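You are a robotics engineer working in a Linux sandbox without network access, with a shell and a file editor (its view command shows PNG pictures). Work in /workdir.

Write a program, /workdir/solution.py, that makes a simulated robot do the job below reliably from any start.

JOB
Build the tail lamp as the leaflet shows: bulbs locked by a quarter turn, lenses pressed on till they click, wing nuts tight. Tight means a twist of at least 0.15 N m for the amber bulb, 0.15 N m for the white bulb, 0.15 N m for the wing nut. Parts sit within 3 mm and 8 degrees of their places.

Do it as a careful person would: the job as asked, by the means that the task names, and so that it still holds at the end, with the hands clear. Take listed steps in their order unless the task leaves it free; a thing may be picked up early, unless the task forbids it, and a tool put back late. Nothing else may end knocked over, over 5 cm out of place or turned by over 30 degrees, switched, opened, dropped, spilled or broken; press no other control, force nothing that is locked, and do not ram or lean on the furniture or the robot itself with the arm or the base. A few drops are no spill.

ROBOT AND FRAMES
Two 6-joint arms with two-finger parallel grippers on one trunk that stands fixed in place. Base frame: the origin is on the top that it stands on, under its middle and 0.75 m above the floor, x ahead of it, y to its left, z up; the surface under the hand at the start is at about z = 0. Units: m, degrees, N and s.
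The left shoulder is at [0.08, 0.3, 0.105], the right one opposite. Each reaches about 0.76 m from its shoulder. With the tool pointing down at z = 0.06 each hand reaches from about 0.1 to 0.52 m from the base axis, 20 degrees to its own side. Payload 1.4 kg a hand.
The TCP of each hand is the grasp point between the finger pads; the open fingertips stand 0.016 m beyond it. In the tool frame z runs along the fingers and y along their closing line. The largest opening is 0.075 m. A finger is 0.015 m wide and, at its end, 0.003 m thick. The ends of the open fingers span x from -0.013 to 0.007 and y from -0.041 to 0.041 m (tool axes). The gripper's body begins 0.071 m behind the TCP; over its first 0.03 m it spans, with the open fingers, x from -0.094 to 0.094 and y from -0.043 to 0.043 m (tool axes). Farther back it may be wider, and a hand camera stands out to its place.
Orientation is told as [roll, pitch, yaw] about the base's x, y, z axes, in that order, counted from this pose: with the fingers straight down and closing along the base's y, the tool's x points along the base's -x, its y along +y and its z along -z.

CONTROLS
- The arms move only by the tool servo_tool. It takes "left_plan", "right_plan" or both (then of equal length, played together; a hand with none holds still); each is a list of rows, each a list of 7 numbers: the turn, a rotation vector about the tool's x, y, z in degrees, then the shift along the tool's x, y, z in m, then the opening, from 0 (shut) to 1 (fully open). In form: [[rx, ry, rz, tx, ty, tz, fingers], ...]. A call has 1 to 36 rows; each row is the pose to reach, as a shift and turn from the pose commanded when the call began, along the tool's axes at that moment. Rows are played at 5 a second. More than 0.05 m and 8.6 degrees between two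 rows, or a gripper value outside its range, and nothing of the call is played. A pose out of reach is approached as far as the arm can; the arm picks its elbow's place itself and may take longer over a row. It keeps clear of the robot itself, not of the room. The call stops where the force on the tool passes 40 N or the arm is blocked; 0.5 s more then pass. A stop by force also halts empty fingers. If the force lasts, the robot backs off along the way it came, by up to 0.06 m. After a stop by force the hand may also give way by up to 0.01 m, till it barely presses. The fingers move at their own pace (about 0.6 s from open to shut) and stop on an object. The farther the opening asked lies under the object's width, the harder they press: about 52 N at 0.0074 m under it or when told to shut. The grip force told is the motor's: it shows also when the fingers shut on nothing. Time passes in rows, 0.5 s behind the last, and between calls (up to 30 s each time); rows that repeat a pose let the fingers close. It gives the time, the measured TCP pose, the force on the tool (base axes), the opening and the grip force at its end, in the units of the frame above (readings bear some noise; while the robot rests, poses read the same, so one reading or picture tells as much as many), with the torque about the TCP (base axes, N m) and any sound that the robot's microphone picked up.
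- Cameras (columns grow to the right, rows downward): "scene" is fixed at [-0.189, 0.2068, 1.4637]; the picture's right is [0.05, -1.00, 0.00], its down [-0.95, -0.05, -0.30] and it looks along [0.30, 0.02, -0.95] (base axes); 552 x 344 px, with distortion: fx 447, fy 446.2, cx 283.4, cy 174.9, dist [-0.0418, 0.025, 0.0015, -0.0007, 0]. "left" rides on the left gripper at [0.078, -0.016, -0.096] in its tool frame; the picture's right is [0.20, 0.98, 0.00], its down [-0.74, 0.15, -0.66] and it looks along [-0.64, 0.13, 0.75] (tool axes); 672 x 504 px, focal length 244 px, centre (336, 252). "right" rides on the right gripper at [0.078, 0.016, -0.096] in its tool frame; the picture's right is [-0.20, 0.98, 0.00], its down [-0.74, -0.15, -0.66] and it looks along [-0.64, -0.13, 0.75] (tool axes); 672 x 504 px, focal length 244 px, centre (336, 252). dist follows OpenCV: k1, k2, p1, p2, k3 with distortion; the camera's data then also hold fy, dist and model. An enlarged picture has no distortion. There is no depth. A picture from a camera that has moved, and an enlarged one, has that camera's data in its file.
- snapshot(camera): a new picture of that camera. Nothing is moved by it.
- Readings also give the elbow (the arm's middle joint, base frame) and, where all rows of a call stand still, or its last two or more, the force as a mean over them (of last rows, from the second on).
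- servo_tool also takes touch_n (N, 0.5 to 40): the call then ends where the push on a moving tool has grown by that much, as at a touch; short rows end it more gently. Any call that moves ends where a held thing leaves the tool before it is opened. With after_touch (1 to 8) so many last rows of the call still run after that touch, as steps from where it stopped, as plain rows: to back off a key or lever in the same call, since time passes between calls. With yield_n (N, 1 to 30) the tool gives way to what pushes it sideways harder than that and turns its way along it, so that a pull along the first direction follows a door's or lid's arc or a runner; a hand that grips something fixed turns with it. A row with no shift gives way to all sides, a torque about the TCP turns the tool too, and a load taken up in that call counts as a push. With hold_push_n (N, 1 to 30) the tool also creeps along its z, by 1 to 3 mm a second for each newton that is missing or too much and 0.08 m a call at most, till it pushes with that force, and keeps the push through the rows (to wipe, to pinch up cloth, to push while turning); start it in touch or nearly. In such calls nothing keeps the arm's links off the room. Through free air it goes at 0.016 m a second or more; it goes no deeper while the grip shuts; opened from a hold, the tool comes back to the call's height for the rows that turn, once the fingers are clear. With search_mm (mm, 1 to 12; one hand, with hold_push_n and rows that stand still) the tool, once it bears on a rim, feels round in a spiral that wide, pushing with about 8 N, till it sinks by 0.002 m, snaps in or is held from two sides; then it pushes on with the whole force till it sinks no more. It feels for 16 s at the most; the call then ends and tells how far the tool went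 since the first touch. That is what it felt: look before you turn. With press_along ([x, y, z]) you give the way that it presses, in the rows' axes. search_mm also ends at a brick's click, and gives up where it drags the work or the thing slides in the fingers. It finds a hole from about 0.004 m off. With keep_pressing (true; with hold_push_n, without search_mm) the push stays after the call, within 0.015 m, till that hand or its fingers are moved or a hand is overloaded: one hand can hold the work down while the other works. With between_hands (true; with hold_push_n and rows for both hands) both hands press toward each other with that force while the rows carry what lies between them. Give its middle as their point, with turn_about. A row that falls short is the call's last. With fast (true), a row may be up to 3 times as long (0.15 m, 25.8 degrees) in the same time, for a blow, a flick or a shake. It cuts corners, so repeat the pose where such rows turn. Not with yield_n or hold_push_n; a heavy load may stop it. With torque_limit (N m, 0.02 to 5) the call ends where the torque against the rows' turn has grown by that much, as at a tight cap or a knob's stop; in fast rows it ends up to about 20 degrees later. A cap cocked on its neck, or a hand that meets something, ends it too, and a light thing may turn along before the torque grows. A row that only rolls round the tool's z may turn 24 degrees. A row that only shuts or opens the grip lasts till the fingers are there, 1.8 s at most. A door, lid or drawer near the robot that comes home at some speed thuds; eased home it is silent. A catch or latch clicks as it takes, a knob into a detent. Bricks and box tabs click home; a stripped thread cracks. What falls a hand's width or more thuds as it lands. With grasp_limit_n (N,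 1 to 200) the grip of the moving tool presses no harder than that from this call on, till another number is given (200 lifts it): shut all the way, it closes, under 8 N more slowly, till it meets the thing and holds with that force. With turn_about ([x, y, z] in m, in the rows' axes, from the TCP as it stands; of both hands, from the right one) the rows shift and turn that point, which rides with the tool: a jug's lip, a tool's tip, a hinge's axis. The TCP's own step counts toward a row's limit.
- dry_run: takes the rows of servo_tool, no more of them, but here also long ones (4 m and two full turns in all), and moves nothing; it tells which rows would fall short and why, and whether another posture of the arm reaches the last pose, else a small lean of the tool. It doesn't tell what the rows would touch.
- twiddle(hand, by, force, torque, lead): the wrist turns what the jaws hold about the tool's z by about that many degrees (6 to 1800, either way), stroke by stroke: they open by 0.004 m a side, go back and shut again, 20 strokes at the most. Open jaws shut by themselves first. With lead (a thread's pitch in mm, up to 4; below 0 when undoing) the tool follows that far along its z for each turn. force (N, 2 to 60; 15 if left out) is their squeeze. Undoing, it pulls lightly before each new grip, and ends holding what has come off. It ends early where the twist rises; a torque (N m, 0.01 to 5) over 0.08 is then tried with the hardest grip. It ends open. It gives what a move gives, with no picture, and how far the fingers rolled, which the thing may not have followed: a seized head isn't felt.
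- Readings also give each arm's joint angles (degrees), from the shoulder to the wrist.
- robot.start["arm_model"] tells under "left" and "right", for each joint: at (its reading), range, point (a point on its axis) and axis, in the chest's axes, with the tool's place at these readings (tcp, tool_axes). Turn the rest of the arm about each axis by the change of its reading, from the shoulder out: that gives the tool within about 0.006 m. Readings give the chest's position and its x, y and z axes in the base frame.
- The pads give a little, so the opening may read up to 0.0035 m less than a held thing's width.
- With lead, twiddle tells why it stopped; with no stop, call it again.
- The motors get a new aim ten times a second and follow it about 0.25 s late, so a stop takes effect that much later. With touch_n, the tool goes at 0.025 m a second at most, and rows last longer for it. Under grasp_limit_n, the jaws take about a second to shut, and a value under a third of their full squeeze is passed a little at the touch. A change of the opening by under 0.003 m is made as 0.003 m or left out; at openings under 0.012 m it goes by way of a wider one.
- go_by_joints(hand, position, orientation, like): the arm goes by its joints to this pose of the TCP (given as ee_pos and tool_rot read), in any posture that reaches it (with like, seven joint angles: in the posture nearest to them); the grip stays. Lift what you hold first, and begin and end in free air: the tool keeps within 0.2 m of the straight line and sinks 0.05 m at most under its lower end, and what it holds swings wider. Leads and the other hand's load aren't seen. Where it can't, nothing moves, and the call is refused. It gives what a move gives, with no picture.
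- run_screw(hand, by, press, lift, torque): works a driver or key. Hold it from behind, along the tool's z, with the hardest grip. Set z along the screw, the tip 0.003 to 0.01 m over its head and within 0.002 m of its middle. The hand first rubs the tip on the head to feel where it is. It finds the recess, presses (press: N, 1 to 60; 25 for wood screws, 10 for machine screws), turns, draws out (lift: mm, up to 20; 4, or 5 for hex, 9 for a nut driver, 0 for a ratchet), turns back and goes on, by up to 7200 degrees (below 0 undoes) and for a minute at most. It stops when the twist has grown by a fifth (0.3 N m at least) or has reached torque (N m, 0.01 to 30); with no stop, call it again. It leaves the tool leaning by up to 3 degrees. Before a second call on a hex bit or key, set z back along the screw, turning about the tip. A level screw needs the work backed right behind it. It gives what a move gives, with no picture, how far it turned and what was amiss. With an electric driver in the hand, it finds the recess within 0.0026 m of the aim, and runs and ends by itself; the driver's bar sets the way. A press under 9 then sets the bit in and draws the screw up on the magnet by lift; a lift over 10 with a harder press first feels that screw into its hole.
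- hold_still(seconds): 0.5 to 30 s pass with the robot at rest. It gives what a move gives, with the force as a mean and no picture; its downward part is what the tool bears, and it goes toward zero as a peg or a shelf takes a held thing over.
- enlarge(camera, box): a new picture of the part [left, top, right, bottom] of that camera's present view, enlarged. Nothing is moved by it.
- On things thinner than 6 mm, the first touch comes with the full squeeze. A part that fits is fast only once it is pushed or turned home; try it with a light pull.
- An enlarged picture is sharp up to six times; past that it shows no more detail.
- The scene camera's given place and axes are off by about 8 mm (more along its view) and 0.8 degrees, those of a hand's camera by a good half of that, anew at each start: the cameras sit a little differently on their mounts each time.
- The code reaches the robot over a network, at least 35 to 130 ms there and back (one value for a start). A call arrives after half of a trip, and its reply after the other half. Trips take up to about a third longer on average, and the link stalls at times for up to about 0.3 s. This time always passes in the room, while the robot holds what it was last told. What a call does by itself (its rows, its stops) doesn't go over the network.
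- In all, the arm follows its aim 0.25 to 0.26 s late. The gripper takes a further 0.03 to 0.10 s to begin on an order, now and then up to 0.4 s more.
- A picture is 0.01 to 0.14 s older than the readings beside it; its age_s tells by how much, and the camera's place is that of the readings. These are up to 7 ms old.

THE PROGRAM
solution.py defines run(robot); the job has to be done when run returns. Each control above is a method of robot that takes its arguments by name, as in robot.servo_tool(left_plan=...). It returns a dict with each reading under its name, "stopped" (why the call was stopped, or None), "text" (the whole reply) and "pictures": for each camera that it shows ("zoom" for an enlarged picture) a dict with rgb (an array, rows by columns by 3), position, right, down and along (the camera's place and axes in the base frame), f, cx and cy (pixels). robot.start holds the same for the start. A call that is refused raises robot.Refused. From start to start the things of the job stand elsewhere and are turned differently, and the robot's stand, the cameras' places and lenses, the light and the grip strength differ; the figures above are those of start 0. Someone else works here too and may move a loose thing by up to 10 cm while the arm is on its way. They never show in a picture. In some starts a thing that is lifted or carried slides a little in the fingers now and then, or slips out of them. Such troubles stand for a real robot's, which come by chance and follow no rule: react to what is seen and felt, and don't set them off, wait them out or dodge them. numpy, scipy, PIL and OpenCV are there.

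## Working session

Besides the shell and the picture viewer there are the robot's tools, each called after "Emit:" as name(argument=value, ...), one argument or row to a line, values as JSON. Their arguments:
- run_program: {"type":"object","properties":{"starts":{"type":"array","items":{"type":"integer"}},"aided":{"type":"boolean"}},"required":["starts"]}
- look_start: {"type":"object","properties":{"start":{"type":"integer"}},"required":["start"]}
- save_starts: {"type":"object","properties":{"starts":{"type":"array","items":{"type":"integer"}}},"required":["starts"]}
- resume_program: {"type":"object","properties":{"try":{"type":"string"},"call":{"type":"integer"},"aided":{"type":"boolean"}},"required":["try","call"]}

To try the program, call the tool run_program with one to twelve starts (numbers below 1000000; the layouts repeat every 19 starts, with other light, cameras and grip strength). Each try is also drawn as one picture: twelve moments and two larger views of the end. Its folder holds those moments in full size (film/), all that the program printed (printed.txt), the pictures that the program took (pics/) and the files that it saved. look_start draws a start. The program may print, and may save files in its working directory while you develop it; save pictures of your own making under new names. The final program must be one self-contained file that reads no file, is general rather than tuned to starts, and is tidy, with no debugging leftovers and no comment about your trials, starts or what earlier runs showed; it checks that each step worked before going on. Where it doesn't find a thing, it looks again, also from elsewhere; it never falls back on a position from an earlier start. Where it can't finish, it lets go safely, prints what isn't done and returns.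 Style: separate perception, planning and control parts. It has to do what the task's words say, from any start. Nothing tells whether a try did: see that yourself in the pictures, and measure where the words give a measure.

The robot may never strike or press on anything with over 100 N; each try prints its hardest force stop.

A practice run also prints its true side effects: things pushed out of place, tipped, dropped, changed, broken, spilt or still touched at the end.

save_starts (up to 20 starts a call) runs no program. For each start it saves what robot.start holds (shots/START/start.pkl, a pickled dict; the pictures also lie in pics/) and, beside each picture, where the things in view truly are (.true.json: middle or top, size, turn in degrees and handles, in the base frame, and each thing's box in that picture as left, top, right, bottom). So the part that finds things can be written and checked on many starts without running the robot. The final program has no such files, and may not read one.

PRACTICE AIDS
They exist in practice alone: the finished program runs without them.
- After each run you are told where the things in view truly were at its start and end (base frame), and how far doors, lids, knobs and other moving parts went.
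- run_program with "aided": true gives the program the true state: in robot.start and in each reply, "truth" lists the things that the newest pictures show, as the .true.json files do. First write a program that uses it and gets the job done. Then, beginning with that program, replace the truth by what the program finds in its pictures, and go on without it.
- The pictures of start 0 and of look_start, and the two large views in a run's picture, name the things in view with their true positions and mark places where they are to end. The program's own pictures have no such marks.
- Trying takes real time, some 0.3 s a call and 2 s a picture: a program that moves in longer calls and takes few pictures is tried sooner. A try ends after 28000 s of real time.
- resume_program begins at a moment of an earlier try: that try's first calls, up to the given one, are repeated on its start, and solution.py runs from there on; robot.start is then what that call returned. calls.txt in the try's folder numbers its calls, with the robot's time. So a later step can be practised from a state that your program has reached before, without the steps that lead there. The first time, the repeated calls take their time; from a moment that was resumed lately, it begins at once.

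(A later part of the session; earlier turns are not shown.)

```bash
cd /workdir && cat src/d_models.py
```

```text
# ======================================================================================
# Models of the gripper, the station and the parts
# ======================================================================================

FULL_OPENING = 0.075
FINGERTIP = 0.016
# Cuts through a finger, in mm: height over its tip, least and greatest x, inner and outer face from the pad.
FINGER_CUTS = MM * np.array([(0, -3.8, 3.7, 0.6, 2.0), (2, -6.5, 6.3, 0, 2.9), (20, -20, 6.5, 0, 6),
                             (44, -39, 7, 1, 13.5), (58, -65, 7, 1.5, 22), (71, -88, 8, 2, 30)])


def finger_solids(side):
    def cut(height, back, front, inner, outer):
        return [(x, side * y, FINGERTIP - height) for x in (back, front) for y in (inner, outer)]
    cuts = [cut(*row) for row in FINGER_CUTS]
    return [Solid(sum(cuts[:3], []), "finger")] + [Solid(a + b, "finger", False) for a, b in zip(cuts[2:], cuts[3:])]


FINGERS = {side: finger_solids(side) for side in (-1, 1)}
PALM = [Solid(slab(0.045, 0.056, -0.1, -0.064, -0.04), "finger", False)]


def gripper_scene(width):
    """The gripper's solids in the tool frame."""
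    return [(pose(EY * side * width / 2), solids) for side, solids in FINGERS.items()] + [(np.eye(4), PALM)]


def gripper_balls(width):
    """Balls that fill the gripper, in the tool frame; those far from the fingertips have room to spare."""
    rows = []
    for height in MM * np.array([1.5, 7, 14, 22, 31, 41, 52, 63]):
        back, front, _, outer = (np.interp(height, FINGER_CUTS[:, 0], FINGER_CUTS[:, k]) for k in range(1, 5))
        radius = outer / 2
        rows += [beads((back + radius, side * (width / 2 + radius), FINGERTIP - height),
                       (front - radius, side * (width / 2 + radius), FINGERTIP - height),
                       radius + height / 30, max(5 * MM, 1.6 * radius)) for side in (-1, 1)]
    rows += [beads((-0.078, y, -0.074), (-0.006, y, -0.074), 0.02, 0.025) for y in (-0.04, -0.014, 0.014, 0.04)]
    rows += [beads((-0.044, 0, -0.105), (-0.044, 0, -0.135), 0.038, 0.03),
             beads((0.0, 0, -0.12), (0.06, 0, -0.108), 0.018, 0.02),
             beads((0.086, -0.016, -0.105), (0.086, 0.016, -0.105), 0.024, 0.04)]
    return np.vstack(rows)


# The world is the housing's frame: origin on the table under its middle, y toward the amber end, z up.
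BOARD_TOP, FLOOR, WALL_TOP, SOCKET_TOP, STUD_TOP = 0.018, 0.032, 0.042, 0.046, 0.045
SOCKETS, STUDS = (0.062, 0.0, -0.062), (0.126, -0.126)
WALL_CUT = [(0.0035, FLOOR - MM), (0.0035, 0.04), (0.002, 0.0419), (0, 0.0419), (0, FLOOR - MM)]
CABLE_WAY = MM * np.array([(33, -70, 24), (48, -69, 19), (60, -80, 6), (70, -105, 3), (70, -135, 4)])
CABLE = [Solid(slab(0.008, 0.012, 0, 0.011, 0.07, -0.147), "white", False),
         *(Solid(rod(a, b, 0.0024), "dark", False) for a, b in zip(CABLE_WAY, CABLE_WAY[1:]))]
HOUSING = [
    *CABLE,
    Solid(bevelled(0.0477, 0.1498, 0, BOARD_TOP), "wood"),
    Solid(bevelled(0.0197, 0.1418, BOARD_TOP, FLOOR), "dark"),
    Solid(bevelled(0.0327, 0.0947, BOARD_TOP, FLOOR), "dark"),
    *(Solid([(side * (0.032 - inset), y, z) for inset, z in WALL_CUT for y in (-0.094, 0.094)], "dark")
      for side in (-1, 1)),
    *(Solid([(x, side * (0.094 - inset), z) for inset, z in WALL_CUT for x in (-0.032, 0.032)], "dark")
      for side in (-1, 1)),
    *(Solid(lathe([(0.01, FLOOR), (0.01, SOCKET_TOP)], y=y), "brass") for y in SOCKETS),
    *(Rim(0.01, SOCKET_TOP, (0.7, 0), y) for y in SOCKETS), *(Rim(0.0079, 0.045, (-0.7, 0.7), y) for y in SOCKETS),
    *(Solid(lathe([(0.0029, FLOOR), (0.0029, 0.0437), (0.002, STUD_TOP)], y=y, sides=12), "brass") for y in STUDS),
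]
HOUSING_BLOCKS = [
    block(0.048, 0.15, -0.02, BOARD_TOP), block(0.02, 0.142, 0, FLOOR), block(0.033, 0.095, 0, FLOOR),
    *(block(0.0015, 0.094, 0, WALL_TOP, x=x) for x in (-0.0305, 0.0305)),
    *(block(0.032, 0.0015, 0, WALL_TOP, y=y) for y in (-0.0925, 0.0925)),
    *(post(0.01, 0, SOCKET_TOP, y=y) for y in SOCKETS), *(post(0.003, 0, STUD_TOP, y=y) for y in STUDS),
    block(0.008, 0.012, 0, 0.011, 0.07, -0.147), *(beam(a, b, 0.003) for a, b in zip(CABLE_WAY, CABLE_WAY[1:])),
]
ROBOT_BLOCKS = [post(0.048, -0.02, 0.08), post(0.035, 0, 0.7, x=-0.01)]
FOOT_BLOCKS = [block(0.04, 0.102, -0.02, 0.012), post(0.04, 0, 0.07), post(0.062, 0.055, 0.15)]


def arm_blocks(arm):
    T, points, _ = chain(arm.joints)
    points, tool = apply(arm.foot, points), arm.foot @ T
    return [beam(a, b, 0.05) for a, b in zip(points[1:4], points[2:5])] + [
        Block(tool @ pose((-0.005, 0, -0.09)), (0.11, 0.07, 0.11), 0.03)]


def tool_axes(yaw, lean=0.0):
    """Fingers down, turned by yaw, then leant about the closing line; a positive lean lowers the camera."""
    return rot(EZ * yaw) @ TOOL_DOWN @ rot(EY * -lean)


@dataclass
class Grasp:
    """The tool's pose in a part's frame, the width that it holds and the opening on the way there."""
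    tool: np.ndarray
    width: float
    opening: float
    fitting: bool = True
    cost: float = 0.0


def pinch(at, depth, yaw, lean, width, opening, **more):
    """A grasp whose pads meet at a point, with the fingertips so far beyond it. Angles are in degrees."""
    axes = tool_axes(yaw * DEG, lean * DEG)
    return Grasp(pose(at - axes @ (-depth / 6, 0, FINGERTIP - depth), axes), width, opening, **more)


@dataclass(eq=False)
class Kind:
    """A kind of thing. Its frame has the origin in the middle of its underside as it is fitted, z up.

    It is looked for in its rests, and may be put down in its stops. Only parts have grasps.
    """
    name: str
    solids: list
    blocks: list
    folds: int
    balls: np.ndarray = None
    grasps: list = ()
    squeeze: float = 0.0
    rests: list = (np.eye(4),)
    stops: list = (np.eye(4),)
    standing_solids: list = None
    front: list = None

    def __post_init__(self):
        points = np.vstack([solid.points for solid in self.solids])
        self.middle = (points.min(0) + points.max(0)) / 2
        self.reach = norm(points - self.middle).max()

    def looks(self, T):
        return self.standing_solids if self.standing_solids and tilt_of(T) < 45 * DEG else self.solids

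    def period(self, T):
        """After what turn about the upright it looks the same again."""
        return 2 * np.pi if tilt_of(T) > 30 * DEG else 2 * np.pi / self.folds if self.folds else 0.0

    def twins(self, T):
        """The poses in which the part looks the same as in T; no folds means that it is round."""
        if not self.folds and tilt_of(T) > 30 * DEG:
            across = unit(np.cross(EZ, T[:3, 2]))
            return np.array([pose(T[:3, 3], np.c_[np.cross(y, T[:3, 2]), y, T[:3, 2]]) for y in (across, -across)])
        count = self.folds or 24
        return np.array([T @ flat(0, 0, 2 * np.pi * k / count) for k in range(count)])

    @staticmethod
    def settled(T):
        """How a part comes to rest that is let go on the table: from a small tilt it rights itself."""
        return flat(*T[:2, 3], yaw_of(T)) if tilt_of(T) < 30 * DEG else T


def seal_kind():
    bars = [(0.0022, 0.087, x, 0) for x in (-0.026, 0.026)] + [(0.025, 0.0022, 0, y) for y in (-0.088, 0.088)]
    bars += [(0.027, 0.0073, 0, y) for y in (-0.031, 0.031)]
    rim = [(-0.026, -0.088, 0.0015), (0.026, -0.088, 0.0015), (0.026, 0.088, 0.0015), (-0.026, 0.088, 0.0015)]
    return Kind("seal", [Solid(slab(a, b, 0, 0.003, x, y), "rubber") for a, b, x, y in bars],
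                [block(a, b, 0, 0.003, x, y) for a, b, x, y in bars], 2,
                np.vstack([beads(a, b, 0.002, 0.015) for a, b in zip(rim, rim[1:] + rim[:1])]),
                [pinch((0, y, 0.0015), 0.004, 0, lean, 0.014, 0.026)
                 for y in (-0.031, 0.031) for lean in (0, 10, 20, 30)], 30, [pose(EZ * 0.012), np.eye(4)])


def reflector_kind():
    ring = lathe([(0.016, 0.007)], sides=10)
    looks = [Solid(lathe([(0.023, 0), (0.023, 0.014)]), "steel", False), Rim(0.023, 0.014), Rim(0.0218, 0.014),
             Rim(0.0104, 0.003, (-0.69, 0.72)), Rim(0.023, 0, (1, 0))]
    return Kind("reflector", looks, [post(0.023, 0, 0.014)], 0, np.c_[ring, np.full(10, 0.007)],
                [pinch((0, 0, 0.0105), 0.0042 - abs(lean) / 3e4, 0, lean, 0.046, 0.062, fitting=abs(lean) < 20)
                 for lean in (0, 15, -15, 30, 42)], 30)


def bulb_kind(colour):
    neck = MM * np.array([(7.3, 16), (8.3, 19.1)])
    globe = MM * np.array([(8.3, 19.1), (11.7, 25), (12.95, 31), (12.4, 37), (9.3, 42.5), (5.3, 45), (1, 46)])
    cap = MM * np.array([(6.6, 0.4), (7.4, 1.2), (7.4, 16)])
    glass = [Solid(lathe(neck), colour), Solid(lathe(globe), colour), Rim(0.0074, 0.016, (1, 0))]
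    lying = pose((-0.0227, 0, 0.0073), rot(EY * 80 * DEG))
    return Kind(colour + " bulb", glass + [Solid(lathe(cap), "steel", False)],
                [post(0.0075, 0, 0.02), post(0.013, 0.023, 0.044)], 0,
                np.array([(0, 0, 0.033, 0.013), (0, 0, 0.018, 0.0075), (0, 0, 0.007, 0.007)]),
                [pinch((0, 0, 0.033), 0.008, 0, lean, 0.026, 0.044, cost=float(-70 < lean < -15))
                 for lean in (0, 15, -15, 30, -30, 38, -38, 44, -44, 52, -52, 60, -60, 80, -80, 100, -100, 115, -115)],
                25, [lying, pose(EZ * 0.004)], [lying], glass + [Solid(lathe(cap), "steel")])


def lens_kind(colour):
    cap = np.vstack([slab(half, half, 0.046, top, corner=0.003)
                     for half, top in MM * np.array([(27.75, 48), (27.15, 49.9), (25.7, 50.7)])])
    walls = Solid(slab(0.02775, 0.02775, 0, 0.046, corner=0.003), "frosted" if colour == "white" else colour)
    corners = np.array(list(itertools.product((-0.021, 0, 0.021), (-0.021, 0, 0.021), (0.008, 0.026, 0.044))))
    return Kind(colour + " lens", [walls, Solid(cap, colour)], [block(0.028, 0.028, 0, 0.052, corner=0.003)], 4,
                np.c_[corners, np.full(27, 0.008)],
                [pinch((0, 0, 0.038), 0.012, 0, lean, 0.056, FULL_OPENING, fitting=abs(lean) < 20)
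                 for lean in (0, 15, -15, 30, 45, 55)], 45)


def guard_kind():
    bends = [(0.1035, 0.002), (0.098, 0.0076), (0.098, 0.055), (0.0922, 0.061)]
    line = bends + [(-y, z) for y, z in bends[::-1]]
    wires = [((x, *a), (x, *b)) for x in (-0.014, 0.014) for a, b in zip(line, line[1:])]
    wires += [((-0.014, y, 0.061), (0.014, y, 0.061)) for y in (-0.031, 0.031)]
    soles = [beads((-0.015, y, 0.0025), (0.015, y, 0.0025), 0.0025, 0.01) for y in (-0.136, -0.118, 0.118, 0.136)]
    grasps = [pinch((0, 0, 0.061), 0.0045, 0, lean, 0.066, FULL_OPENING) for lean in (0, 12)]
    grasps += [pinch((0, y, 0.061), 0.009, 90, lean, 0.032, 0.056, fitting=False, cost=abs(y) * 20)
               for y in (0, -0.045, 0.045, -0.075, 0.075) for lean in (0, 20, 40)]
    return Kind("guard", [Solid(slab(0.018, 0.02, 0, 0.003, y=y, corner=0.002), "yellow") for y in (-0.118, 0.118)]
                + [Solid(rod(a, b, 0.002), "yellow") for a, b in wires],
                [block(0.018, 0.02, 0, 0.003, y=y) for y in (-0.118, 0.118)] + [beam(a, b, 0.002) for a, b in wires],
                2, np.vstack(soles + [beads(a, b, 0.002, 0.016) for a, b in wires]), grasps, 45)


def nut_kind():
    wing = MM * np.array([(6, 1.7), (11, 4), (15.9, 10.9), (15.8, 15.7), (13, 17.6), (9.2, 16.6), (5, 9.8)])

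    def wings(corners, faces):
        return [Solid([(side * x, y, z) for x, z in corners for y in faces], "steel") for side in (-1, 1)]

    lying = wings(wing, (0.0013, 0.0015)) + [Solid(lathe([(0.0065, 0), (0.0065, 0.0102)]), "steel")]
    standing = wings(wing[3:], (-0.0015, 0.0015)) + [Solid(lathe([(0.0065, 0.0099), (0.0065, 0.0102)]), "steel")]
    grasps = [pinch((0, 0, 0.007), 0.004, 0, lean, 0.013, 0.026) for lean in (0, 15, -15, 28, -28)]
    grasps += [pinch((0, 0, 0.013), 0.0025, 90, lean, 0.032, 0.046, fitting=False)
               for lean in (0, 20, -20, 54, -54, 60, -60, 75, -75, 90, -90, 110, -110)]
    rests = [pose((0, 0.009, 0.0065), rot(EX * 90 * DEG)), np.eye(4)]
    return Kind("wing nut", lying, [post(0.0065, 0, 0.01), block(0.016, 0.0015, 0.004, 0.0176)], 2,
                np.array([(0, 0, 0.0055, 0.0055), (0.012, 0, 0.013, 0.004), (-0.012, 0, 0.013, 0.004)]), grasps, 40,
                rests, rests + [pose(EZ * 0.0025, rot(EX * 22 * DEG))], standing)


def leaflet_kind():
    """A board that leans back on a stand; the origin is the middle of its lower edge."""
    lean = rot(EY * 27 * DEG)
    tent = [(x, y, z) for x, z in ((0, 0), (0, 0.004), (0.133, 0.265), (0.193, 0)) for y in (-0.21, 0.21)]
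    blocks = [Block(pose(lean @ (0.028, 0, 0.149), lean), (0.03, 0.213, 0.151)), block(0.04, 0.213, 0, 0.2, 0.153)]
    front = [Solid([(x, y + side, z) for x, z in ((0, 0), (0, 0.004), (0.05, 0.102), (0.05, 0)) for side in (-0.07, 0.07)],
                   "paper") for y in (-0.14, 0, 0.14)]
    return Kind("leaflet", front + [Solid(tent, "paper", False)], blocks, 1, front=[Solid(tent[:6], "paper")])


def seal_rest_kind():
    pieces = [(0.031, 0.07, 0, 0.004, 0, 0)] + [(0.031, 0.004, 0, 0.012, 0, y) for y in (-0.0575, 0.0575)]
    return Kind("seal rest", [Solid(slab(*piece), "wood") for piece in pieces], [block(*piece) for piece in pieces], 2)


LAMP = Kind("housing", HOUSING, HOUSING_BLOCKS, 2)
HOLDER = Kind("bulb holder", [Solid(bevelled(0.0783, 0.0185, 0, 0.0155), "wood")], [block(0.0785, 0.0185, 0, 0.0157)], 2)
LEAFLET, SEAL_REST = leaflet_kind(), seal_rest_kind()
SEAL, REFLECTOR, GUARD, NUT = seal_kind(), reflector_kind(), guard_kind(), nut_kind()
AMBER_BULB, WHITE_BULB = bulb_kind("amber"), bulb_kind("white")
AMBER_LENS, RED_LENS, WHITE_LENS = lens_kind("amber"), lens_kind("red"), lens_kind("white")


@dataclass(eq=False)
class Thing:
    """Something on the bench."""
    kind: Kind
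    pose: np.ndarray
    fitted: bool = False

    @property
    def middle(self):
        return apply(self.pose, self.kind.middle)


@dataclass
class Load:
    """A part in the fingers, with its pose in the tool's frame as it was gripped and as it was last seen."""
    part: Thing
    grasp: Grasp
    gripped: np.ndarray
    pose: np.ndarray
    width: float


class Bench:
    """What is known to stand on the table, and what else has to be kept clear of."""

    def __init__(self):
        self.housing = Thing(LAMP, np.eye(4))
        self.things = [self.housing]
        self.top, self.clutter = None, []

    def loose(self, kind=None):
        return [thing for thing in self.things if thing.kind.grasps and not thing.fitted and kind in (None, thing.kind)]

    def scene(self, *without):
        return [(thing.pose, thing.kind.looks(thing.pose)) for thing in self.things if thing not in without]

    def blocks(self, *without):
        return self.clutter + [piece.placed(thing.pose) for thing in self.things if thing not in without
                               for piece in thing.kind.blocks]
```

```bash
cd /workdir && cat src/e_outline.py src/f_calibration.py
```

```text
# ======================================================================================
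# Perception: fitting the outlines of solids to pictures
# ======================================================================================

def shade(rgb):
    """Colour measures whose differences hardly depend on exposure or colour cast."""
    log = np.log(np.asarray(rgb, np.float32) + 12)
    return np.stack([2 * (log[..., 0] - log[..., 1]), log[..., 2] - log[..., 1], 0.35 * log[..., 1]], -1)


SHADES = shade(list(COLOURS.values()))
MODEL_ERROR = 0.05 * MM


class View:
    """A picture, the pose of its camera (x right, y down, z along) and the gripper's solids in it."""

    def __init__(self, picture, camera, gripper=()):
        self.rgb = np.asarray(picture["rgb"], np.float32)
        self.focal = picture["f"]
        self.centre = np.array([picture["cx"], picture["cy"]], float) - 0.5
        self.size = np.array(self.rgb.shape[1::-1])
        self.pose = camera
        self.gripper = gripper

    def project(self, points):
        """Pixels and depths of points."""
        local = (points - self.pose[:3, 3]) @ self.pose[:3, :3]
        return local[..., :2] / np.maximum(local[..., 2:], 0.005) * self.focal + self.centre, local[..., 2]

    def rays(self, pixels):
        """Directions of pixels, scaled to a depth of one."""
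        slope = (np.asarray(pixels, float) - self.centre) / self.focal
        return slope @ self.pose[:3, :2].T + self.pose[:3, 2]

    def on_level(self, pixels, height=0.0):
        rays = self.rays(pixels)
        return self.pose[:3, 3] + rays * ((height - self.pose[2, 3]) / np.minimum(rays[..., 2:], -1e-3))

    def contains(self, pixels, margin=0):
        return ((pixels >= margin) & (pixels <= self.size - 1 - margin)).all(-1)

    def near_things(self):
        return [(self.pose @ T, solids) for T, solids in self.gripper]

    def cast(self, pixels, scene):
        """Depth, material and place in the scene's list of what each pixel shows first."""
        rays, origin = self.rays(pixels), self.pose[:3, 3]
        down = rays[:, 2] < -0.05
        depth = np.where(down, -origin[2] / np.minimum(rays[:, 2], -0.05), 10.0)
        material = np.where(down, MATERIAL["table"], MATERIAL["unknown"])
        owner = np.full(len(rays), -1)
        square = (rays * rays).sum(1)
        for index, (T, solids) in enumerate(scene):
            start, local = (origin - T[:3, 3]) @ T[:3, :3], rays @ T[:3, :3]
            for solid in solids:
                to = solid.centre - start
                near = np.flatnonzero(to @ to - (local @ to) ** 2 / square < solid.radius ** 2)
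                if len(near):
                    found = solid.depth_along(start, local[near])
                    first = found < depth[near] + (owner[near] < 0) * 0.02
                    hit = near[first]
                    depth[hit], material[hit], owner[hit] = found[first], solid.material, index
        return depth, material, owner

    def paint(self, image, T, solid, value, grow):
        """Writes a value into the pixels that a solid covers, and some more round them."""
        points = apply(T, solid.points)
        depth = self.project(points)[1] - 0.015
        front, behind = depth > 0, depth <= 0
        if front.any():
            share = depth[front, None] / (depth[front, None] - depth[behind])
            cuts = points[front, None] + share[..., None] * (points[behind] - points[front, None])
            pixels = self.project(np.vstack([points[front], cuts.reshape(-1, 3)]))[0]
            hull = np.round(cv2.convexHull(pixels.astype(np.float32))).astype(np.int32)
            cv2.fillConvexPoly(image, hull, value)
            cv2.polylines(image, [hull], True, value, 2 * grow - 1)

    def cover(self, scene, grow):
        mask = np.zeros(self.rgb.shape[:2], np.uint8)
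        for T, solids in scene:
            for solid in solids:
                self.paint(mask, T, solid, 1, grow)
        return mask > 0

    def sample(self, image, pixels):
        at = pixels.astype(np.float32)
        return cv2.remap(image, at[..., 0], at[..., 1], cv2.INTER_LINEAR, borderMode=cv2.BORDER_REPLICATE)


class Outline:
    """Points on the visible outline of a body, with the change of colour expected across each."""

    MARGIN = 1.5

    def __init__(self, view, T, solids, scene, spacing):
        self.view = view
        pieces = [self.round_solid(view, T, solid, index, spacing) for index, solid in enumerate(solids)
                  if solid.traced]
        table = np.vstack([np.zeros((0, 13))] + pieces)
        table = table[view.contains(table[:, 3:5], 4)]
        everything = [(T, solids)] + list(scene) + view.near_things()
        across = self.MARGIN * table[:, 5:7]
        depth, material, owner = (found.reshape(2, -1) for found in view.cast(
            np.vstack([table[:, 3:5] - across, table[:, 3:5] + across]), everything))
        contrast = SHADES[material[1]] - SHADES[material[0]]
        rim = np.array([isinstance(solid, Rim) for solid in solids])[table[:, 9].astype(int)]
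        silhouette = ((owner[0] == 0) & (material[0] == table[:, 8]) & (depth[0] > table[:, 7] - 0.012)
                      & (depth[1] > table[:, 7] + np.where(owner[1] == 0, 0.0025, -0.004))
                      & ((norm(contrast) > 0.15) | np.isin(material[1], VARIED)))
        unhidden = ((owner == 0) & np.isin(material, VARIED)) | (depth > table[:, 7] - 0.004)
        keep = np.where(rim, unhidden.all(0), silhouette)
        table, contrast = table[keep], contrast[keep]
        self.points, self.pixels, self.normals, self.depths = table[:, :3], table[:, 3:5], table[:, 5:7], table[:, 7]
        self.solid, self.corners, self.share = table[:, 9].astype(int), table[:, 10:12].astype(int), table[:, 12]
        self.change = (contrast / np.maximum(norm(contrast), 0.15)[:, None] ** 2).astype(np.float32)
        self.varied = (rim | np.isin(material, VARIED).any(0))[keep]

    @staticmethod
    def round_solid(view, T, solid, index, spacing):
        points = apply(T, solid.points)
        pixels, depth = view.project(points)
        if depth.min() < 0.01 or (pixels.max(0) < 0).any() or (pixels.min(0) > view.size).any():
            return np.zeros((0, 13))
        start = cv2.convexHull(pixels.astype(np.float32), returnPoints=False)[:, 0]
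        end = np.roll(start, -1)
        edge = pixels[end] - pixels[start]
        length = np.maximum(norm(edge), 1e-6)
        run = np.r_[0, np.cumsum(length)]
        along = np.arange(spacing / 2, run[-1], spacing)
        on = np.searchsorted(run, along) - 1
        if isinstance(solid, Rim):
            shown = ((solid.faces @ T[:3, :3].T * unit(view.pose[:3, 3] - points)).sum(1) > 0.05)[start[on]]
            along, on = along[shown], on[shown]
        a, b, share = start[on], end[on], (along - run[on]) / length[on]
        at = pixels[a] + share[:, None] * edge[on]
        share = share * depth[a] / (share * depth[a] + (1 - share) * depth[b])
        return np.c_[points[a] + share[:, None] * (points[b] - points[a]), at,
                     edge[on][:, ::-1] * (1, -1) / length[on, None], depth[a] + share * (depth[b] - depth[a]),
                     np.tile((solid.material, index), (len(on), 1)), a, b, share]

    def pull(self):
        """Pixels that each point moves outward per metre that it is shifted along x, y and z."""
        view = self.view
        inward = -(self.normals * (self.pixels - view.centre)).sum(1) / view.focal
        return np.c_[self.normals, inward] @ view.pose[:3, :3].T * (view.focal / self.depths)[:, None]

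    def jacobian(self, pivot):
        pull = self.pull()
        return np.c_[np.cross(self.points - pivot, pull), pull]

    def profiles(self, reach):
        """Across each point: how well the colour changes as expected, and how sharp an edge there is.

        Beside metal, print or something unknown, any edge will do.
        """
        width = 2 * reach + 1
        steps = np.arange(-reach - 2, reach + 3)
        pixels = self.pixels[:, None] + steps[None, :, None] * self.normals[:, None]
        along = 1.5 * self.normals[:, None, ::-1] * (1, -1)
        rgb = sum(self.view.sample(self.view.rgb, pixels + k * along) for k in (-1, 0, 1)) / 3

        def rise(values):
            return (values[:, 3:3 + width] - values[:, 1:1 + width] + values[:, 4:] - values[:, :width]) / 2

        match = np.where(self.varied[:, None], (norm(rise(np.log(rgb + 12))) - 0.06) / 0.4,
                         rise(np.einsum("nsc,nc->ns", shade(rgb), self.change)))
        return np.clip(match, 0, 1), norm(rgb[:, 3:3 + width] - rgb[:, 1:1 + width])

    def edges(self, reach):
        """How far outside each point the picture has its edge, and how far that edge can be trusted."""
        match, sharp = self.profiles(reach)
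        steps, rows = np.arange(-reach, reach + 1), np.arange(len(match))
        best = np.clip((match * np.sqrt(sharp) * np.exp(-0.5 * (steps / reach) ** 2)).argmax(1), 2, 2 * reach - 2)
        best += np.stack([sharp[rows, best + k] for k in (-1, 0, 1)], 1).argmax(1) - 1
        before, peak, after = (sharp[rows, best + k] for k in (-1, 0, 1))
        between = np.clip(0.5 * (before - after) / np.minimum(before - 2 * peak + after, -1e-3), -1, 1)
        found = match[rows, best]
        return steps[best] + between, np.clip(2.5 * found, 0, 1) * (found > 0.15)


@dataclass
class Fit:
    """A fitted pose, the step that led to it and what the pictures tell about that step."""
    pose: np.ndarray
    step: np.ndarray
    information: np.ndarray = field(default_factory=lambda: np.zeros((6, 6)))
    count: int = 0
    score: float = 0.0


def coarse_shift(match, jacobian, reach, spread, random):
    """The parameters that lay the outline on most matching edges, by a narrowing random search."""
    mean, covariance = np.zeros(jacobian.shape[1]), np.eye(jacobian.shape[1]) * spread ** 2
    rows = np.arange(len(match))
    for draws, blur in ((1200, 4), (300, 3), (300, 2), (300, 1.5), (300, 1), (300, 1)):
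        soft = cv2.GaussianBlur(match, (0, 0), sigmaX=blur * reach / 30 + 0.3, sigmaY=1e-3)
        soft = np.pad(soft, ((0, 0), (1, 1)))
        trials = random.multivariate_normal(mean, covariance, draws)
        trials[0] = mean
        at = np.clip(np.round(trials @ jacobian.T).astype(int) + reach + 1, 0, 2 * reach + 2)
        best = trials[np.argsort(-soft[rows, at].sum(1))[:25]]
        mean, covariance = best.mean(0), np.atleast_2d(np.cov(best.T)) * 1.5 + np.eye(len(mean)) * spread ** 2 * 1e-4
    return best[0]


def freedom(turn, shift, axes=np.eye(3)):
    """The steps (6 x n) that a fit may take: how far it may turn about and shift along the given axes."""
    sizes = np.r_[np.broadcast_to(turn, 3), np.broadcast_to(shift, 3)]
    return (np.kron(np.eye(2), axes) * sizes)[:, sizes > 0]


def fit_outline(views, T, solids, scene, steps, pivot=None, reaches=None, tries=3):
    """Moves a body from the pose T, within the given steps about the pivot, till its outline fits the views."""
    best = None
    for seed in range(tries):
        fit = fit_once(views, T, solids, scene, steps, pivot, reaches, np.random.default_rng(seed))
        best = fit if best is None or fit.score > best.score else best
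        if best.score > 0.75:
            break
    return best


def fit_once(views, T, solids, scene, steps, pivot, reaches, random):
    pivot = T[:3, 3] if pivot is None else pivot
    x = np.zeros(steps.shape[1])

    def moved():
        return nudged(pose(pivot), steps @ x) @ pose(-pivot) @ T

    def trace(spacing):
        return [outline for outline in (Outline(view, moved(), solids, scene, spacing) for view in views)
                if len(outline.points)]

    if reaches is None:
        doubt = np.hstack([1] + [norm(outline.jacobian(pivot) @ steps) for outline in trace(12)])
        widest = min(2.5 * np.percentile(doubt, 80), 80)
        reaches = [int(widest / 2 ** k) for k in range(4) if widest / 2 ** k >= 9] + [6, 4, 4]
    for reach in reaches:
        outlines = trace(7 if reach > 8 else 4)
        if sum(len(outline.points) for outline in outlines) < 8:
            return Fit(moved(), steps @ x)
        full = np.vstack([outline.jacobian(pivot + (steps @ x)[3:]) for outline in outlines])
        J = full @ steps
        if reach > 8:
            match = np.vstack([outline.profiles(reach)[0] / (1 + outline.varied[:, None]) for outline in outlines])
            match = match.astype(np.float32)
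            x += coarse_shift(match, J, reach, reach / reaches[0], random)
            continue
        offset, trust = np.hstack([outline.edges(reach) for outline in outlines])
        swell = np.hstack([0.2 + MODEL_ERROR * outline.view.focal / outline.depths for outline in outlines])
        J, full, change = np.c_[J, swell], np.c_[full, swell], np.zeros(len(x) + 1)
        for scale in (2.5, 1.5, 1.0, 1.0):
            weight = trust / (1 + ((offset - J @ change) / scale) ** 2) ** 2 / np.sqrt(1 + len(trust) / 20)
            change = np.linalg.solve((J.T * weight) @ J + np.eye(len(change)), (J.T * weight) @ offset - np.r_[x, 0])
        x += change[:-1]
    good = (trust > 0.3) & (np.abs(offset - J @ change) < 1.5)
    known = (full.T * weight) @ full
    known = known[:6, :6] - np.outer(known[6, :6], known[6, :6]) / (known[6, 6] + 1)
    return Fit(moved(), steps @ x, known, len(good), good.mean())


# ======================================================================================
# Perception: where the arms, their cameras and the housing truly are
# ======================================================================================

def weight_torques(q):
    """Rough torques of the arm's own weight on its joints."""
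    T, points, axes = chain(q)
    masses = [(points[1:3].mean(0), 1.3, 2), (points[2:4].mean(0), 0.9, 3), (points[4], 0.85, 4),
              (apply(T, (-0.04, 0, -0.09)), 0.7, 6)]
    return sum((np.cross(at - points, -9.81 * mass * EZ) * axes).sum(1) * (np.arange(6) < carried_by)
               for at, mass, carried_by in masses)


class Calibration:
    """Estimates the errors of both arms and the robot's place in the housing's frame.

    An arm has 20 unknowns: joint offsets, sag per N m, the tilt of its foot and a step of its camera mount.
    The last three unknowns are the x, y and yaw of the robot's base.
    """

    OFFSET, SAG, TILT, CAMERA = slice(0, 6), slice(6, 12), slice(12, 14), slice(14, 20)
    USUAL = np.r_[np.zeros(6), np.array([0, 0.03, 0.01, 0.42, 0.4, 0]) * DEG, 0, -0.9 * DEG, np.zeros(6)]
    SPREAD = np.r_[np.array([1.5, 1.2, 1.2, 1.8, 2.2, 3.0]) * DEG, np.array([0.01, 0.04, 0.05, 0.15, 0.2, 0.01]) * DEG,
                   0.3 * DEG, 0.6 * DEG, [0.4 * DEG] * 3, [4.5 * MM] * 3]
    PLAY = np.array([0.35, 0.05, 0.03, 0.05, 0.12, 0.11])
    SCATTER = np.r_[[0.15 * DEG] * 3, [0.7 * MM] * 3]

    def __init__(self, feet):
        self.feet = feet
        self.prior = np.r_[self.USUAL, self.USUAL, np.zeros(3)]
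        self.spread = np.r_[self.SPREAD, self.SPREAD, 0.015, 0.015, 3 * DEG]
        self.x = self.prior.copy()
        self.covariance = np.diag(self.spread ** 2)
        self.sightings, self.fingertips = [], {}

    @staticmethod
    def span(side):
        return slice(20 * SIDES.index(side), 20 * SIDES.index(side) + 20)

    def of(self, side, part):
        return self.x[self.span(side)][part]

    @property
    def base(self):
        return flat(*self.x[40:])

    def start_from(self, base):
        self.sightings = []
        self.prior[40:] = *base[:2, 3], yaw_of(base)
        self.x = self.prior.copy()
        self.solve()

    def foot(self, side):
        return self.base @ pose(self.feet[side], rot(np.r_[self.of(side, self.TILT), 0]))

    def fixed_blocks(self):
        """The robot's trunk and the feet of its arms."""
        return ([piece.placed(self.base) for piece in ROBOT_BLOCKS]
                + [piece.placed(self.foot(side)) for side in SIDES for piece in FOOT_BLOCKS])

    def mount(self, side):
        return nudged(MOUNT[side], self.of(side, self.CAMERA))

    def joint_error(self, side, q):
        return self.of(side, self.OFFSET) + self.of(side, self.SAG) * weight_torques(q)

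    def true_joints(self, side, reading, aim):
        return reading + self.joint_error(side, reading) - self.PLAY * np.clip(aim - reading, -1.2 * DEG, 1.2 * DEG)

    def camera(self, side, reading, aim):
        """The camera's pose and its steps per unknown."""
        q, foot, mount = self.true_joints(side, reading, aim), self.foot(side), self.mount(side)
        tool = foot @ chain(q)[0]
        camera = tool @ mount
        joints = np.kron(np.eye(2), foot[:3, :3]) @ jacobian(q, mount[:3, 3])
        level = self.base[:3, :2].T
        tilts = np.c_[level, np.cross(level, camera[:3, 3] - foot[:3, 3])].T
        J = np.zeros((6, len(self.x)))
        J[:, self.span(side)] = np.c_[joints, joints * weight_torques(reading), tilts, np.kron(np.eye(2), tool[:3, :3])]
        J[3, 40] = J[4, 41] = 1
        J[:, 42] = np.r_[EZ, np.cross(EZ, camera[:3, 3] - self.base[:3, 3])]
        return camera, J

    def doubt(self, side, reading, aim):
        """The steps by which the camera may be off."""
        J = self.camera(side, reading, aim)[1]
        return np.linalg.cholesky(J @ self.covariance @ J.T + np.diag(2 * self.SCATTER) ** 2)

    def add_sighting(self, side, reading, aim, camera, information):
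        """Takes in a camera pose that was measured against the housing."""
        covariance = np.linalg.inv(information + np.eye(6)) + np.diag(self.SCATTER ** 2)
        self.sightings.append((side, reading, aim, camera, np.linalg.inv(covariance)))
        self.solve()

    def add_fingertips(self, side, mount, information):
        """Takes in a camera mount that was measured against the fingers."""
        floor = np.diag(np.r_[[0.3 * DEG] * 3, [0.3 * MM] * 3] ** 2)
        self.fingertips[side] = mount, np.linalg.inv(np.linalg.inv(information + np.eye(6)) + floor)
        self.solve()

    def residuals(self):
        for side, reading, aim, seen, weight in self.sightings:
            camera, J = self.camera(side, reading, aim)
            yield difference(seen, camera), J, weight
        for side, (mount, weight) in self.fingertips.items():
            J = np.zeros((6, len(self.x)))
            J[:, self.span(side)][:, self.CAMERA] = np.eye(6)
            yield difference(mount, self.mount(side)), J, weight

    def solve(self):
        for robust in (False, True, True) if len(self.sightings) < 20 else (True,):
            A, b = np.diag(self.spread ** -2.0), (self.prior - self.x) / self.spread ** 2
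            for error, J, weight in self.residuals():
                weight = weight / (1 + robust * error @ weight @ error / 25)
                A += J.T @ weight @ J
                b += J.T @ weight @ error
            self.covariance = np.linalg.inv(A)
            self.x += self.covariance @ b
```

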